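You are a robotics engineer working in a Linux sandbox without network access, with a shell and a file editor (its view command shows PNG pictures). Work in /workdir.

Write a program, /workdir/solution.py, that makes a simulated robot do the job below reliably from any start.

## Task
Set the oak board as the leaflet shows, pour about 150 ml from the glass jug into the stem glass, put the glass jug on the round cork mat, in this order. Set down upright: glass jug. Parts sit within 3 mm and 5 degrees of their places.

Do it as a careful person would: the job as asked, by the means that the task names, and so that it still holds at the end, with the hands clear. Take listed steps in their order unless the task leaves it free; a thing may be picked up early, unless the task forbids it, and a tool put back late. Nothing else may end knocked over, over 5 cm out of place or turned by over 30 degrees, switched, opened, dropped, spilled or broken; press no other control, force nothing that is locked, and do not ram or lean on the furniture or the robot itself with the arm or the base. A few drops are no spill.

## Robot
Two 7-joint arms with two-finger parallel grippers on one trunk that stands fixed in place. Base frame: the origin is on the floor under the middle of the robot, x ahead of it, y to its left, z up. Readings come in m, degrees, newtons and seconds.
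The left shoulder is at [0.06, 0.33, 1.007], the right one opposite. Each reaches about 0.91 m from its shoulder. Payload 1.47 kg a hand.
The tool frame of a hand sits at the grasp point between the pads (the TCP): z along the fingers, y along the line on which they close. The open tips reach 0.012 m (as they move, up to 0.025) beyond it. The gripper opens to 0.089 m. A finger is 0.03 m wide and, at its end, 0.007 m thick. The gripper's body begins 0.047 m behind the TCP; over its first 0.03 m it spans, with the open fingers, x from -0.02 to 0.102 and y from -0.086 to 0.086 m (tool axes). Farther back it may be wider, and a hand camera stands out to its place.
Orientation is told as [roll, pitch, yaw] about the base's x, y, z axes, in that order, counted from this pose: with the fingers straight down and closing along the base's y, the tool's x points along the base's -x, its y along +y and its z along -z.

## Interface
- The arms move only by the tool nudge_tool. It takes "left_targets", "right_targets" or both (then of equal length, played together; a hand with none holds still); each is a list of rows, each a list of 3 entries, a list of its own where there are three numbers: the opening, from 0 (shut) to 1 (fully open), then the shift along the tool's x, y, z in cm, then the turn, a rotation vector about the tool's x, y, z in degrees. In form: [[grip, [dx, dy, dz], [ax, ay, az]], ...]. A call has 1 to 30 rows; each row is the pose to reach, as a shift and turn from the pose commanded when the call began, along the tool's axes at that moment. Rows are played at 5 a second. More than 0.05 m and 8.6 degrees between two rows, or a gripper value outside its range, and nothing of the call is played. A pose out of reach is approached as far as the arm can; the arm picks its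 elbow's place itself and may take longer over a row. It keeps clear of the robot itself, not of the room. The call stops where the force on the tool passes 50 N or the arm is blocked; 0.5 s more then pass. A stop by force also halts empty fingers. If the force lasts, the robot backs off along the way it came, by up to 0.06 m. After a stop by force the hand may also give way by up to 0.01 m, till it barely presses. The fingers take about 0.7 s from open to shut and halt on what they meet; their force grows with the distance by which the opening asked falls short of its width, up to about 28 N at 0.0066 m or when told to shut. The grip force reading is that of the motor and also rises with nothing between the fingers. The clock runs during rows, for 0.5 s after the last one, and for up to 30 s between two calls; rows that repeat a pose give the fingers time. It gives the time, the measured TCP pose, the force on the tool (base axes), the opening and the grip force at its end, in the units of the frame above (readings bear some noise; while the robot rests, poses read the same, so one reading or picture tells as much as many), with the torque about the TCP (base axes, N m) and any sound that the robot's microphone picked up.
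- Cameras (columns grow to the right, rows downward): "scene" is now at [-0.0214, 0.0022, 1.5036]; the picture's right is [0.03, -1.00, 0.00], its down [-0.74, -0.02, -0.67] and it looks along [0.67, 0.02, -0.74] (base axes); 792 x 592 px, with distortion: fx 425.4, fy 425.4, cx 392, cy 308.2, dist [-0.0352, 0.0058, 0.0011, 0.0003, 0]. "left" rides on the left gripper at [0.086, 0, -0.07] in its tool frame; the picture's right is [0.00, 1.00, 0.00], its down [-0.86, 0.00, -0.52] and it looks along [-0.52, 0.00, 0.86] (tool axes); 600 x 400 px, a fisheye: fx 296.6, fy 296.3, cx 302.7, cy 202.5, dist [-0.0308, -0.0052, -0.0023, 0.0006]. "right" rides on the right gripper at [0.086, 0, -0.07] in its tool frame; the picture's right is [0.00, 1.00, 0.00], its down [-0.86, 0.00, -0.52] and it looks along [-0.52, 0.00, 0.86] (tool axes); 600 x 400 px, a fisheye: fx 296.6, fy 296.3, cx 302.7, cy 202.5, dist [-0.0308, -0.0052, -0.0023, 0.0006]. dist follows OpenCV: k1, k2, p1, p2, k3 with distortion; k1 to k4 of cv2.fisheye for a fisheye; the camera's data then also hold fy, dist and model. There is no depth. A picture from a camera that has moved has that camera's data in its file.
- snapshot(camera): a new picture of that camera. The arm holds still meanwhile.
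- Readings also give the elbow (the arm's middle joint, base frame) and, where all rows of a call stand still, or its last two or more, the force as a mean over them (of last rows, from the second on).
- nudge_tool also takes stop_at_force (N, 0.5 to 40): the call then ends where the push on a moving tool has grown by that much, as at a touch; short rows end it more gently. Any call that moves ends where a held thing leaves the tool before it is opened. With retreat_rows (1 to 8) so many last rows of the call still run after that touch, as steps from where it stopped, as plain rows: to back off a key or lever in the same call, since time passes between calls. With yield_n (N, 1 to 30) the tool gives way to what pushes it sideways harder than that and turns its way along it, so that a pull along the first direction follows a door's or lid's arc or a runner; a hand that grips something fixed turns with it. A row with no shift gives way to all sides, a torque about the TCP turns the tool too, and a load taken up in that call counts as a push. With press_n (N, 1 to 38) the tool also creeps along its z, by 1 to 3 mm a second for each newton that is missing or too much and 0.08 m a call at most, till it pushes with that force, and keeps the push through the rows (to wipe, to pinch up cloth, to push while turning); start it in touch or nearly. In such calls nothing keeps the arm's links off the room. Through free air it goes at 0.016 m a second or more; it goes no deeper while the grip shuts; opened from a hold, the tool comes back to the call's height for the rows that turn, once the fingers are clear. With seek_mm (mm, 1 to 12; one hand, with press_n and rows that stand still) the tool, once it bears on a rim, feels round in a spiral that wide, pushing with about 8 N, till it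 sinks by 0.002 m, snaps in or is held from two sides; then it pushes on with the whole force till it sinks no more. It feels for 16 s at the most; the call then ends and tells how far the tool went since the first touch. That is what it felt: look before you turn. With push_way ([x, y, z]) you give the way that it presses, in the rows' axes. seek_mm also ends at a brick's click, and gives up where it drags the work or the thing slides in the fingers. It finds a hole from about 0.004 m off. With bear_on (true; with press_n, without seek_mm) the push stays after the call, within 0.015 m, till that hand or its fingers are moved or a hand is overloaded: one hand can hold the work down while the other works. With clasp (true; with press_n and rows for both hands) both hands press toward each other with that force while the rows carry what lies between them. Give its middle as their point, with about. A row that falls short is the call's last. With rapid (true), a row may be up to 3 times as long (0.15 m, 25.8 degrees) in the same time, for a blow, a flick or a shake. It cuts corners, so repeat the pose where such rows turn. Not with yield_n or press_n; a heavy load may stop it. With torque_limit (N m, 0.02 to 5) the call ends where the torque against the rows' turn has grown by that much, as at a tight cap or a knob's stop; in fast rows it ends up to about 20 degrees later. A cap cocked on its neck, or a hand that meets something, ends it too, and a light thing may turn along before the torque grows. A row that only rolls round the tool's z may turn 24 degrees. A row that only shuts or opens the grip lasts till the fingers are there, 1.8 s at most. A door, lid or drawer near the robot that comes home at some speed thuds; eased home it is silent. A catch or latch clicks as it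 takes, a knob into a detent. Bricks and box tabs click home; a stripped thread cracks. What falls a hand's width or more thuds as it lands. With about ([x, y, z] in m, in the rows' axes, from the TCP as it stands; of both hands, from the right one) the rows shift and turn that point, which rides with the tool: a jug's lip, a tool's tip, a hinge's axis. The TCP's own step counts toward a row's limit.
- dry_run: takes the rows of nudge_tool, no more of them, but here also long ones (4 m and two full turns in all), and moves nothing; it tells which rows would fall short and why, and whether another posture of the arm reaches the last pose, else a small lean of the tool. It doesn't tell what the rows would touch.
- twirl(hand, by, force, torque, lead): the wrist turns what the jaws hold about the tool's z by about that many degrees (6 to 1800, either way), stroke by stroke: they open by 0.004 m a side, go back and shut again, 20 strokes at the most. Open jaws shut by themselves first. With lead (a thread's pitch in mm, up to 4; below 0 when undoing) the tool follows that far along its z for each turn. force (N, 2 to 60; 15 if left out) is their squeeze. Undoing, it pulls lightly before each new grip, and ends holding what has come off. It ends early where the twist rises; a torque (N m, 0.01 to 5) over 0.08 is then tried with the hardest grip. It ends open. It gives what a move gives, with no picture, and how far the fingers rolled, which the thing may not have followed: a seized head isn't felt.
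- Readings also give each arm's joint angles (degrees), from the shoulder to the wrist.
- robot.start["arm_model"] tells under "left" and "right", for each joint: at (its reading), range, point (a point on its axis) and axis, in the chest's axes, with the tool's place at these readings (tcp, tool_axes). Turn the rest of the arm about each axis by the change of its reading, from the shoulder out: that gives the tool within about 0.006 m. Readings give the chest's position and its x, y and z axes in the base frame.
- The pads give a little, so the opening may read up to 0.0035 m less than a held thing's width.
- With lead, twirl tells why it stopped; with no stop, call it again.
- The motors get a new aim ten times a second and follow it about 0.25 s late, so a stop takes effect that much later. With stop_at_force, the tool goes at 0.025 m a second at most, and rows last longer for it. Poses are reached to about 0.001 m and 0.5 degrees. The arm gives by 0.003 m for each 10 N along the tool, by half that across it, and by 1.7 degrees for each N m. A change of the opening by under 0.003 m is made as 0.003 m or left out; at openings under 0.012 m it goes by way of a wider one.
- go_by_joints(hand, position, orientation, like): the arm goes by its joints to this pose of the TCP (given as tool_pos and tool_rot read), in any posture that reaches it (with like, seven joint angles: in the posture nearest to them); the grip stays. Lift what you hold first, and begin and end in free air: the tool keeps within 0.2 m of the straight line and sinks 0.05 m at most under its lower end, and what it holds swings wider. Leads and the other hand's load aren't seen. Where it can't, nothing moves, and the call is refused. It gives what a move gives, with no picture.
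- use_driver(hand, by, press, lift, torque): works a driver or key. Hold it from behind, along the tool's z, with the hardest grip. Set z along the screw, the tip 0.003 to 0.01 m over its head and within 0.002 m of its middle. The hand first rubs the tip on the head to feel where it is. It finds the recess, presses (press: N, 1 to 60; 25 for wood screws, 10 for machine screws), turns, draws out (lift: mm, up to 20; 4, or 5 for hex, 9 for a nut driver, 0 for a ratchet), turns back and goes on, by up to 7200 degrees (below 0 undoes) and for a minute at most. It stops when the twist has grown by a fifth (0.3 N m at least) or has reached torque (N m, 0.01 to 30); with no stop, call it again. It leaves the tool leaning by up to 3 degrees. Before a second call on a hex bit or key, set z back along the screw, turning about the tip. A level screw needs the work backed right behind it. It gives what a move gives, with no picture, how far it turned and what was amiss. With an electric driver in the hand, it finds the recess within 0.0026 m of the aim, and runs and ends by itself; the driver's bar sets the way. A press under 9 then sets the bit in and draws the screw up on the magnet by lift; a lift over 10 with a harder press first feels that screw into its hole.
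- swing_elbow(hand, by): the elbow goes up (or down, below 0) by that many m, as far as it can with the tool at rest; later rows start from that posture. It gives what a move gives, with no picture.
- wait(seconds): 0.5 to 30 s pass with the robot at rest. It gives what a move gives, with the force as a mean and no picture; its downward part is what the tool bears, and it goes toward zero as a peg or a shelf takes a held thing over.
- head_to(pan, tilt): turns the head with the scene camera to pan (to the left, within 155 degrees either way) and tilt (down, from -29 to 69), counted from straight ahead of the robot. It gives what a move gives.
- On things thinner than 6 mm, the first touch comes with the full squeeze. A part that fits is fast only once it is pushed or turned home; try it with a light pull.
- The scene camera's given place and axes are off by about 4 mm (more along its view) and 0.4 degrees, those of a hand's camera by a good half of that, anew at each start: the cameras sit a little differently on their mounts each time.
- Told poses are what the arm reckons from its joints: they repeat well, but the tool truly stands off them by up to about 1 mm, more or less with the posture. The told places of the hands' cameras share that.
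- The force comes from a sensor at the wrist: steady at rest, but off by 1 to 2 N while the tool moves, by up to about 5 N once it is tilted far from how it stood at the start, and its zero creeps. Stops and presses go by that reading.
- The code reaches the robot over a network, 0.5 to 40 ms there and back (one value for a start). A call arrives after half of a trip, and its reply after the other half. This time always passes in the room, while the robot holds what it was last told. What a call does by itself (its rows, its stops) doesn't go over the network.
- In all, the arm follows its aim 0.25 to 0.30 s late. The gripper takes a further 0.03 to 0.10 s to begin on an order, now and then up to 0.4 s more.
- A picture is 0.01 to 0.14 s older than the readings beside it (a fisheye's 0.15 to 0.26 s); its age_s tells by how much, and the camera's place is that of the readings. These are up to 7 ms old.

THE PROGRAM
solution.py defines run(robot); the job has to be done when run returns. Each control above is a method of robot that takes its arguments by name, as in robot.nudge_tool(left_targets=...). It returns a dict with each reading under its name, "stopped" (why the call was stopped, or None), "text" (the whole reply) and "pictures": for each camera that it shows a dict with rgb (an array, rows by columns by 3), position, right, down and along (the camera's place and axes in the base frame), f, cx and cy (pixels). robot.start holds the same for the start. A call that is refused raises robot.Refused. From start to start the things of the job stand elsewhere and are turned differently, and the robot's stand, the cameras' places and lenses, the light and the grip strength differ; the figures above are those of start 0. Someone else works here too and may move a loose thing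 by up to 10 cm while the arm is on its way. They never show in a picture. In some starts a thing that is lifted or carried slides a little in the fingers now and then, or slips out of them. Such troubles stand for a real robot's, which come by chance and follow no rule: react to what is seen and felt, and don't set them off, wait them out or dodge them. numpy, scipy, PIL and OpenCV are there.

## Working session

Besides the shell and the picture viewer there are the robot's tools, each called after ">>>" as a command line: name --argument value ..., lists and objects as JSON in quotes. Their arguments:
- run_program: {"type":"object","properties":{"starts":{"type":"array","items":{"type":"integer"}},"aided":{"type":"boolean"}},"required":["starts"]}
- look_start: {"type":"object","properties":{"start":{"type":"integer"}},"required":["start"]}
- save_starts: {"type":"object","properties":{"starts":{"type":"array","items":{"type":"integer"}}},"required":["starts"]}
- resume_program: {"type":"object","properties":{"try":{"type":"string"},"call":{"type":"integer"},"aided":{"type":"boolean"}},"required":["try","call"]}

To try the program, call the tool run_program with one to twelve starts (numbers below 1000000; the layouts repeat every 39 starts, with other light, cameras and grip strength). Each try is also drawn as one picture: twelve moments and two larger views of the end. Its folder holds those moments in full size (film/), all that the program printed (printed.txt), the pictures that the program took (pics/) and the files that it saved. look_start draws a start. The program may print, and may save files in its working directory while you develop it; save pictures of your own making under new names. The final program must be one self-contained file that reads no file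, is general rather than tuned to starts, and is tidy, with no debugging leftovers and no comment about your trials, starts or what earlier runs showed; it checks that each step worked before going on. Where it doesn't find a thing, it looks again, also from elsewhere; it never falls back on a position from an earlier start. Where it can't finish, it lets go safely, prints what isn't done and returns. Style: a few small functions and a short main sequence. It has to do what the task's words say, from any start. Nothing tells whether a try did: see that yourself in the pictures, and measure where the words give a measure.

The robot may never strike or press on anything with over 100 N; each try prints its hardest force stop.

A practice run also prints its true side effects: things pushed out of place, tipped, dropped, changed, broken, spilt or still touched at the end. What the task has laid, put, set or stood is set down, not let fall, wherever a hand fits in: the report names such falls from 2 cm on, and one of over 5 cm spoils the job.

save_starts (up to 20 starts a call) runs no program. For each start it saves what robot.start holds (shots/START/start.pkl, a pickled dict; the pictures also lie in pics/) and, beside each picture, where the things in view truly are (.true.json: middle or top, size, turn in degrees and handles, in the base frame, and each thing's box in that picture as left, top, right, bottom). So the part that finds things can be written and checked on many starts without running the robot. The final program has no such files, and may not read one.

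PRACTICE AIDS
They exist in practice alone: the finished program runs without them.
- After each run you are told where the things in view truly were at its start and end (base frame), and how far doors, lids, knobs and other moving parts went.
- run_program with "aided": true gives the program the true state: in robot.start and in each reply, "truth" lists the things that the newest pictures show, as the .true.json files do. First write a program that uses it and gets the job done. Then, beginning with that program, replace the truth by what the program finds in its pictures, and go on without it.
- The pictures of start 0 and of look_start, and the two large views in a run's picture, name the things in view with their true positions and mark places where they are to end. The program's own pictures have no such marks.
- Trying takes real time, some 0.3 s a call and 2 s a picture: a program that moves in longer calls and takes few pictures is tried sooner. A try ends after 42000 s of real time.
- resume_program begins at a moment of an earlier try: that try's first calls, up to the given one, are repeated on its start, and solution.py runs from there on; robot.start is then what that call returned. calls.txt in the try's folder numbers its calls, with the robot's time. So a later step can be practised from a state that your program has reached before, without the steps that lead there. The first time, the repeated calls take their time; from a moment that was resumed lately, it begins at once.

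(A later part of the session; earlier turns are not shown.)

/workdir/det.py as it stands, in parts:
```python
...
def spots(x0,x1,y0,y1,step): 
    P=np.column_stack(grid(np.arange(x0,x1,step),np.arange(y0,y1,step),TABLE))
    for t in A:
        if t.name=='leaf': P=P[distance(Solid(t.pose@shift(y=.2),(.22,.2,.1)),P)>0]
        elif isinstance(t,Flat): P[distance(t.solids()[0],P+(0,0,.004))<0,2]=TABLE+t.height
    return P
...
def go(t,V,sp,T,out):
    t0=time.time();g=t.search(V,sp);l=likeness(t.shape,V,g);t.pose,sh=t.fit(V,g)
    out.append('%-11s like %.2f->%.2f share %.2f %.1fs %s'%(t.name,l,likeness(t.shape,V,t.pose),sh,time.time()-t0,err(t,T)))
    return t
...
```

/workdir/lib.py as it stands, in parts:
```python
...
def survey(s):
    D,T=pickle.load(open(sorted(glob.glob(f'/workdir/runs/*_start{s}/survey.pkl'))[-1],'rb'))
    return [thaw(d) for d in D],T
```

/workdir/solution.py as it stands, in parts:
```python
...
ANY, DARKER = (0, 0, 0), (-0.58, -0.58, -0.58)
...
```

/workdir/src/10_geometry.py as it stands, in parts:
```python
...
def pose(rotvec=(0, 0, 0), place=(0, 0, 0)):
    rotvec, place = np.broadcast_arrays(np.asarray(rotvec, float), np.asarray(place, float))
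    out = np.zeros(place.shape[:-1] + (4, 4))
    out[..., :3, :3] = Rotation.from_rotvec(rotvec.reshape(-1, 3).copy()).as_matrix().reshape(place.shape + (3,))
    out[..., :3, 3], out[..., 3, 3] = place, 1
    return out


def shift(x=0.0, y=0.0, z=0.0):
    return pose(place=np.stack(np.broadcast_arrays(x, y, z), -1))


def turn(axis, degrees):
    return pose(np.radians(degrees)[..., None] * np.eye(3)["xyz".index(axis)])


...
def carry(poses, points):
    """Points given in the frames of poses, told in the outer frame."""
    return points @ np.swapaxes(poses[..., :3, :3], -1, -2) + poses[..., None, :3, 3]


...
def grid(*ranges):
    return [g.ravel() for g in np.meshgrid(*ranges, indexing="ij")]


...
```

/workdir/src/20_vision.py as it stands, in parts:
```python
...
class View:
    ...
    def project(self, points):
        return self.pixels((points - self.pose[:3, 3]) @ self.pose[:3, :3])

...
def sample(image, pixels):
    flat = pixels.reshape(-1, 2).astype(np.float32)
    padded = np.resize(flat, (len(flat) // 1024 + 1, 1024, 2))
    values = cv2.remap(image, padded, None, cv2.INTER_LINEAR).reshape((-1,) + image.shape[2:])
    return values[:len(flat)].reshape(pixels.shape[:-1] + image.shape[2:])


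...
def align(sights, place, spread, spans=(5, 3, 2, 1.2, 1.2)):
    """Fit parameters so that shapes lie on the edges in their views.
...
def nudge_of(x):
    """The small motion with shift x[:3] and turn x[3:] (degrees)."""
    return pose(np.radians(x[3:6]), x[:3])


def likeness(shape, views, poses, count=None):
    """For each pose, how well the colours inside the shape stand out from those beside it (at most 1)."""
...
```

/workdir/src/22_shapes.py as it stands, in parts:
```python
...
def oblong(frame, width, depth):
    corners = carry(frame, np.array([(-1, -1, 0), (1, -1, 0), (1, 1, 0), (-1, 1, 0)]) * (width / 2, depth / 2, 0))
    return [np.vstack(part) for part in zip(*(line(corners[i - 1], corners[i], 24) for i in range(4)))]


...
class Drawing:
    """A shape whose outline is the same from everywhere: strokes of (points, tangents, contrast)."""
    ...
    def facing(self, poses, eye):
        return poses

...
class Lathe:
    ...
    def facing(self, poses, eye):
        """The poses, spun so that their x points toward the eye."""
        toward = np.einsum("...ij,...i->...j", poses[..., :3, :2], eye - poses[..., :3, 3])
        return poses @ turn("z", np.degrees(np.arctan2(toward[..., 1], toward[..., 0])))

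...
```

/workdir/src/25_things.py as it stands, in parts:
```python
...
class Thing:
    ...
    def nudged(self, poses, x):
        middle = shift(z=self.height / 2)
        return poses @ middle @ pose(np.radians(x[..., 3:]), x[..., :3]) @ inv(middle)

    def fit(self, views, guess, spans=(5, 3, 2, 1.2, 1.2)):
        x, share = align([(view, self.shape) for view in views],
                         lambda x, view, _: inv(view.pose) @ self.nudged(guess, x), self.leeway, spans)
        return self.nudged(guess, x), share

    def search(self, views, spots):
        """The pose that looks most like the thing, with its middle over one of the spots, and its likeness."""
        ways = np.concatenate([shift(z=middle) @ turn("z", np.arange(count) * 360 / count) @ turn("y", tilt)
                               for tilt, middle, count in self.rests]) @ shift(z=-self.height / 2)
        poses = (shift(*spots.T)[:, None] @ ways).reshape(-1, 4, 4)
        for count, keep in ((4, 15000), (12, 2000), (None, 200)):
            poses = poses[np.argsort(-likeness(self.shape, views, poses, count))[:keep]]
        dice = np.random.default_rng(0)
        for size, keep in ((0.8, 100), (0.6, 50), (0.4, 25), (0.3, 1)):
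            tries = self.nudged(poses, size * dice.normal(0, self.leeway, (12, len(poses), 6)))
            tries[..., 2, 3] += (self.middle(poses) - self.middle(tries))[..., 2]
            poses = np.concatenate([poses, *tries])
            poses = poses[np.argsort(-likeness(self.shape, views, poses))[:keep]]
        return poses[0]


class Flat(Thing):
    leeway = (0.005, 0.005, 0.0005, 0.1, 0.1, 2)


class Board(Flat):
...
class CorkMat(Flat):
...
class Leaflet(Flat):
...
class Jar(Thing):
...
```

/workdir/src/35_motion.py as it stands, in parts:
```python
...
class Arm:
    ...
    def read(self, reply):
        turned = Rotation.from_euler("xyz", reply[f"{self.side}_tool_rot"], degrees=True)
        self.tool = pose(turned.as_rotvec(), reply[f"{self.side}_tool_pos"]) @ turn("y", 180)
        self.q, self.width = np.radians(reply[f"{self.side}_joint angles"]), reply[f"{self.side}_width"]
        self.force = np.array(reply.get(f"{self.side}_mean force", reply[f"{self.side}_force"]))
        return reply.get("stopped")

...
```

View /workdir/v/a.png

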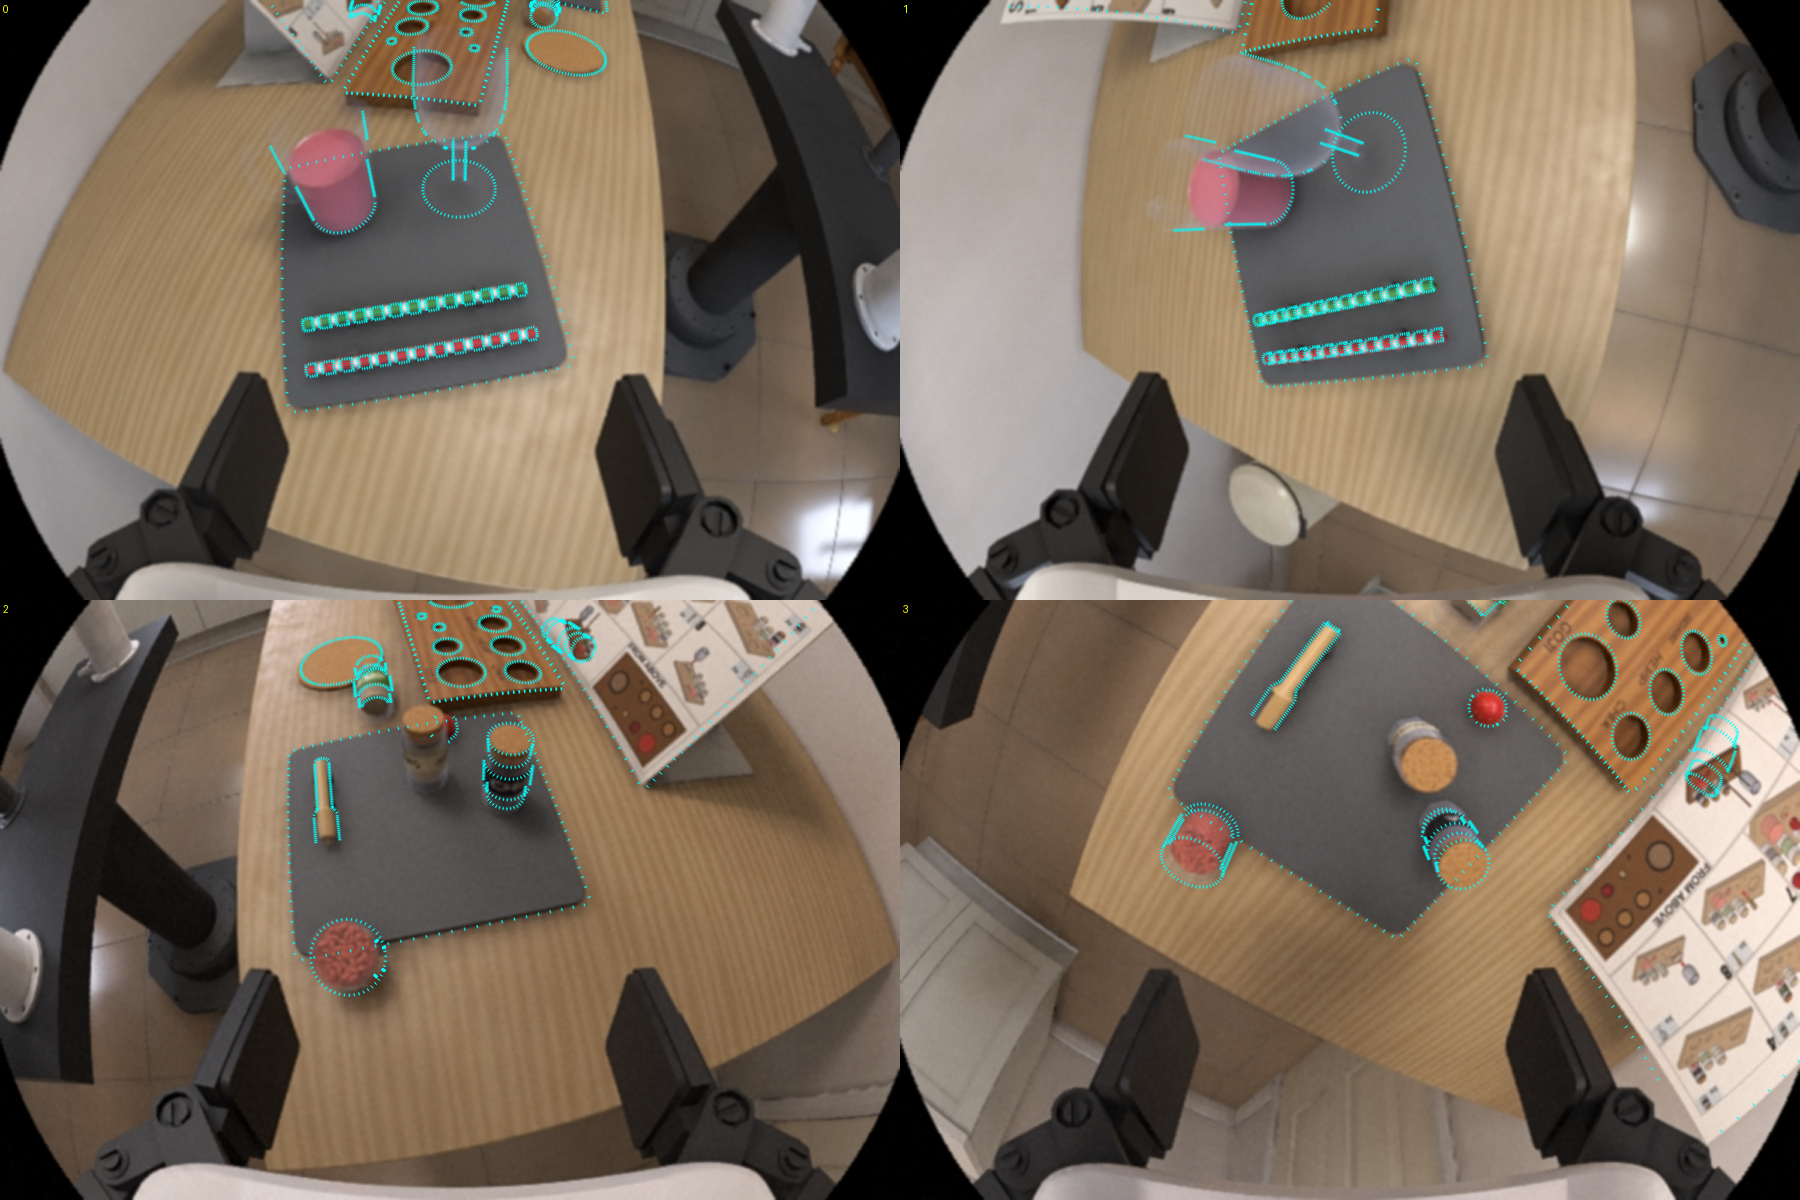

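```bash
cd /workdir && cat > ed.py <<'E'
class Ed:
    def __init__(s,p): s.p=p;s.s=open(p).read()
    def rep(s,a,b,n=1):
        assert a in s.s,(s.p,a)
        s.s=s.s.replace(a,b) if n==0 else s.s.replace(a,b,n);open(s.p,'w').write(s.s);return s
    def cut(s,a,z,b):
        i=s.s.index(a);j=s.s.index(z,i+1) if z else len(s.s)
        s.s=s.s[:i]+b+s.s[j:];open(s.p,'w').write(s.s);return s
E
python3 - <<'E'
from ed import Ed
e=Ed('src/25_things.py')
e.cut('    def search(','class Flat','''    def score(self, views, poses):
        return likeness(self.shape, views, poses)

    def search(self, views, spots):
        """The best fit among all ways to rest on the spots, and how much of its outline shows."""
        ways = np.concatenate([shift(z=middle) @ turn("z", np.arange(count) * 360 / count) @ turn("y", tilt)
                               for tilt, middle, count in self.rests]) @ shift(z=-self.height / 2)
        poses = (pose(place=spots)[:, None] @ ways).reshape(-1, 4, 4)
        for count, keep in ((4, 20000), (12, 3000), (None, 300)):
            poses = poses[np.argsort(-likeness(self.shape, views, poses, count))[:keep]]
        marks = np.hstack([self.middle(poses), 0.02 * poses[:, :3, 2], 0.02 * poses[:, :3, 0]])
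        poses = poses[~np.tril(norm(marks - marks[:, None], axis=-1) < 0.025, -1).any(1)][:10]
        dice = np.random.default_rng(0)
        for size in (0.9, 0.7, 0.5, 0.4, 0.3):
            tries = self.nudged(poses, dice.normal(0, self.leeway, (30, 1, 6)) * np.linspace(0, size, 30)[:, None, None])
            tries[..., 2, 3] += (self.middle(poses) - self.middle(tries))[..., 2]
            poses = tries[likeness(self.shape, views, tries).argmax(0), np.arange(len(poses))]
        fits = [self.fit(views, guess) for guess in poses[np.argsort(-self.score(views, poses))[:4]]]
        return max(fits, key=lambda fit: self.score(views, fit[0]) * fit[1])


''')
e=Ed('det.py')
e.rep("g=t.search(V,sp);l=likeness(t.shape,V,g);t.pose,sh=t.fit(V,g)","t.pose,sh=t.search(V,sp);l=0")
e.rep("(.22,.2,.1)),P)>0","(.22,.2,.1)),P)>.02")
E
cat > t.py <<'E'
from det import *
for s in (0,10,2,3,7,8,11,16,17,21,22,31,32,36):
    V,T=survey(s);g=lambda n:[x for x in T if n in x['name']][0]
    b=Board('board');b.pose,_=b.fit(V[1:],shift(*g('oak')['centre'][:2],.74)@turn('z',g('oak')['yaw']))
    e,sh=align([(V[0],b.shape)],lambda x,v,s:inv(v.pose@nudge_of(x))@b.pose,[.004]*3+[.4]*3,(8,5,3,2,1.2));V[0].pose=V[0].pose@nudge_of(e)
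    x,y=b.pose[:2,3]
    l=Leaflet('l');l.pose,_=l.search(V,np.column_stack(grid(np.arange(x+.05,x+.25,.01),np.arange(y-.2,y+.2,.01),.74)))
    D=Drawing([(*oblong(shift(y=.15),.426,.3),ANY)],0.05)
    p,sh=align([(v,D) for v in V],lambda x,v,s:inv(v.pose)@l.pose@nudge_of(x)@turn('x',70)@np.diag([1+x[6],1.05+x[7],1,1]),[.005,.005,.003,3,.1,2,.02,.05],(8,8,5,5,3,2,1.2))
    c=CorkMat('cork');c.pose,_=c.search(V,np.column_stack(grid(np.arange(x-.35,x,.008),np.arange(y-.3,y+.3,.008),.74)))
    print(s,'leaf',np.round([p[2],70+p[3],.426*(1+p[6]),.3*(1.05+p[7]),sh],3),(inv(b.pose)@l.pose)[:2,3],'cork',np.round(1000*(inv(shift(*g('cork')['top'])@turn('z',g('cork')['yaw']))@c.pose)[:2,3]),end=' ')
    for n,k in (('sesame',PALER),('hemp',GREENER),('chia',DARKER)):
        j=Jar(n,k);t=g(n);W=V[:1]+V[4:];P,_=j.search(W,np.array([[*t['centre'][:2],t['foot_top_z'][0]]]))
        ins=j.shape.probes[0];cols=[]
        for v in W:
            px=v.project(carry(j.shape.facing(P,v.pose[:3,3]),ins))
            if sample(v.free,px).min()>.99:
                C=sample(v.soft,px);cols.append(np.median(C[ins[:,2]<.06],0)-np.median(C[ins[:,2]>.06],0))
        print(np.round(np.median(cols,0),1),end='')
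    print()
E
python3 t.py
```

```text
0 leaf [ 0.003 60.649  0.42   0.3    0.938] [0.034 0.135] cork [5. 4.] [-0.1  0.1  0.3][-0.5 -0.2 -0.1][-0.7 -0.5 -0.2]
10 leaf [ 0.004 60.51   0.419  0.3    0.921] [0.005 0.116] cork [-7.  3.] [-0.   0.2  0.3][-0.2  0.2  0. ][-0.7 -0.6 -0.2]
2 leaf [ 0.002 61.047  0.423  0.301  0.746] [0.093 0.124] cork [-7. -3.] [-0.2  0.   0.2][-0.2  0.1  0.1][-0.7 -0.5 -0.3]
3 leaf [ 0.003 60.637  0.42   0.295  0.88 ] [0.1   0.139] cork [6. 5.] [-0.   0.2  0.4][-0.4 -0.1 -0.1][-0.7 -0.5 -0.2]
7 leaf [ 0.002 60.976  0.42   0.302  0.959] [0.04  0.121] cork [-1.  7.] [0.2 0.3 0.4][-0.5 -0.  -0. ][-0.6 -0.4 -0. ]
8 leaf [ 0.004 61.994  0.419  0.296  0.707] [-0.036  0.158] cork [ 6. -1.] [0.2 0.3 0.4][-0.4 -0.1 -0.1][-0.7 -0.5 -0.2]
11 leaf [ 0.003 60.628  0.42   0.301  0.897] [0.021 0.114] cork [-5. -0.] [0.2 0.3 0.4][-0.2  0.2  0.1][-0.7 -0.5 -0.2]
16 leaf [ 0.003 60.696  0.42   0.295  0.743] [0.021 0.119] cork [-7. -0.] [-0.   0.1  0.3][-0.3  0.1  0. ][-0.7 -0.5 -0.2]
17 leaf [ 0.003 61.166  0.421  0.302  0.947] [0.041 0.11 ] cork [ 6. -2.] [0.3 0.4 0.5][-0.5 -0.2 -0.2][-0.6 -0.4 -0.1]
21 leaf [ 0.002 61.175  0.42   0.302  0.963] [-0.018  0.127] cork [-1.  5.] [-0.1  0.1  0.4][-0.5 -0.1 -0.1][-0.6 -0.4 -0. ]
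22 leaf [ 0.005 60.694  0.42   0.3    0.952] [0.02  0.116] cork [7. 6.] [0.2 0.4 0.5][-0.4 -0.1 -0.1][-0.7 -0.5 -0.2]
31 leaf [ 0.004 60.398  0.419  0.301  0.837] [0.112 0.138] cork [5. 4.] [0.3 0.5 0.6][-0.5 -0.2 -0.1][-0.7 -0.5 -0.2]
32 leaf [ 0.004 60.443  0.42   0.301  0.944] [-0.007 -0.116] cork [-5.  3.] [0.  0.2 0.4][-0.4 -0.1 -0.1][-0.6 -0.4 -0.1]
36 leaf [ 0.003 60.379  0.42   0.301  0.919] [0.09  0.157] cork [3. 5.] [-0.1  0.1  0.3][-0.4 -0.1  0. ][-0.7 -0.5 -0.2]
```

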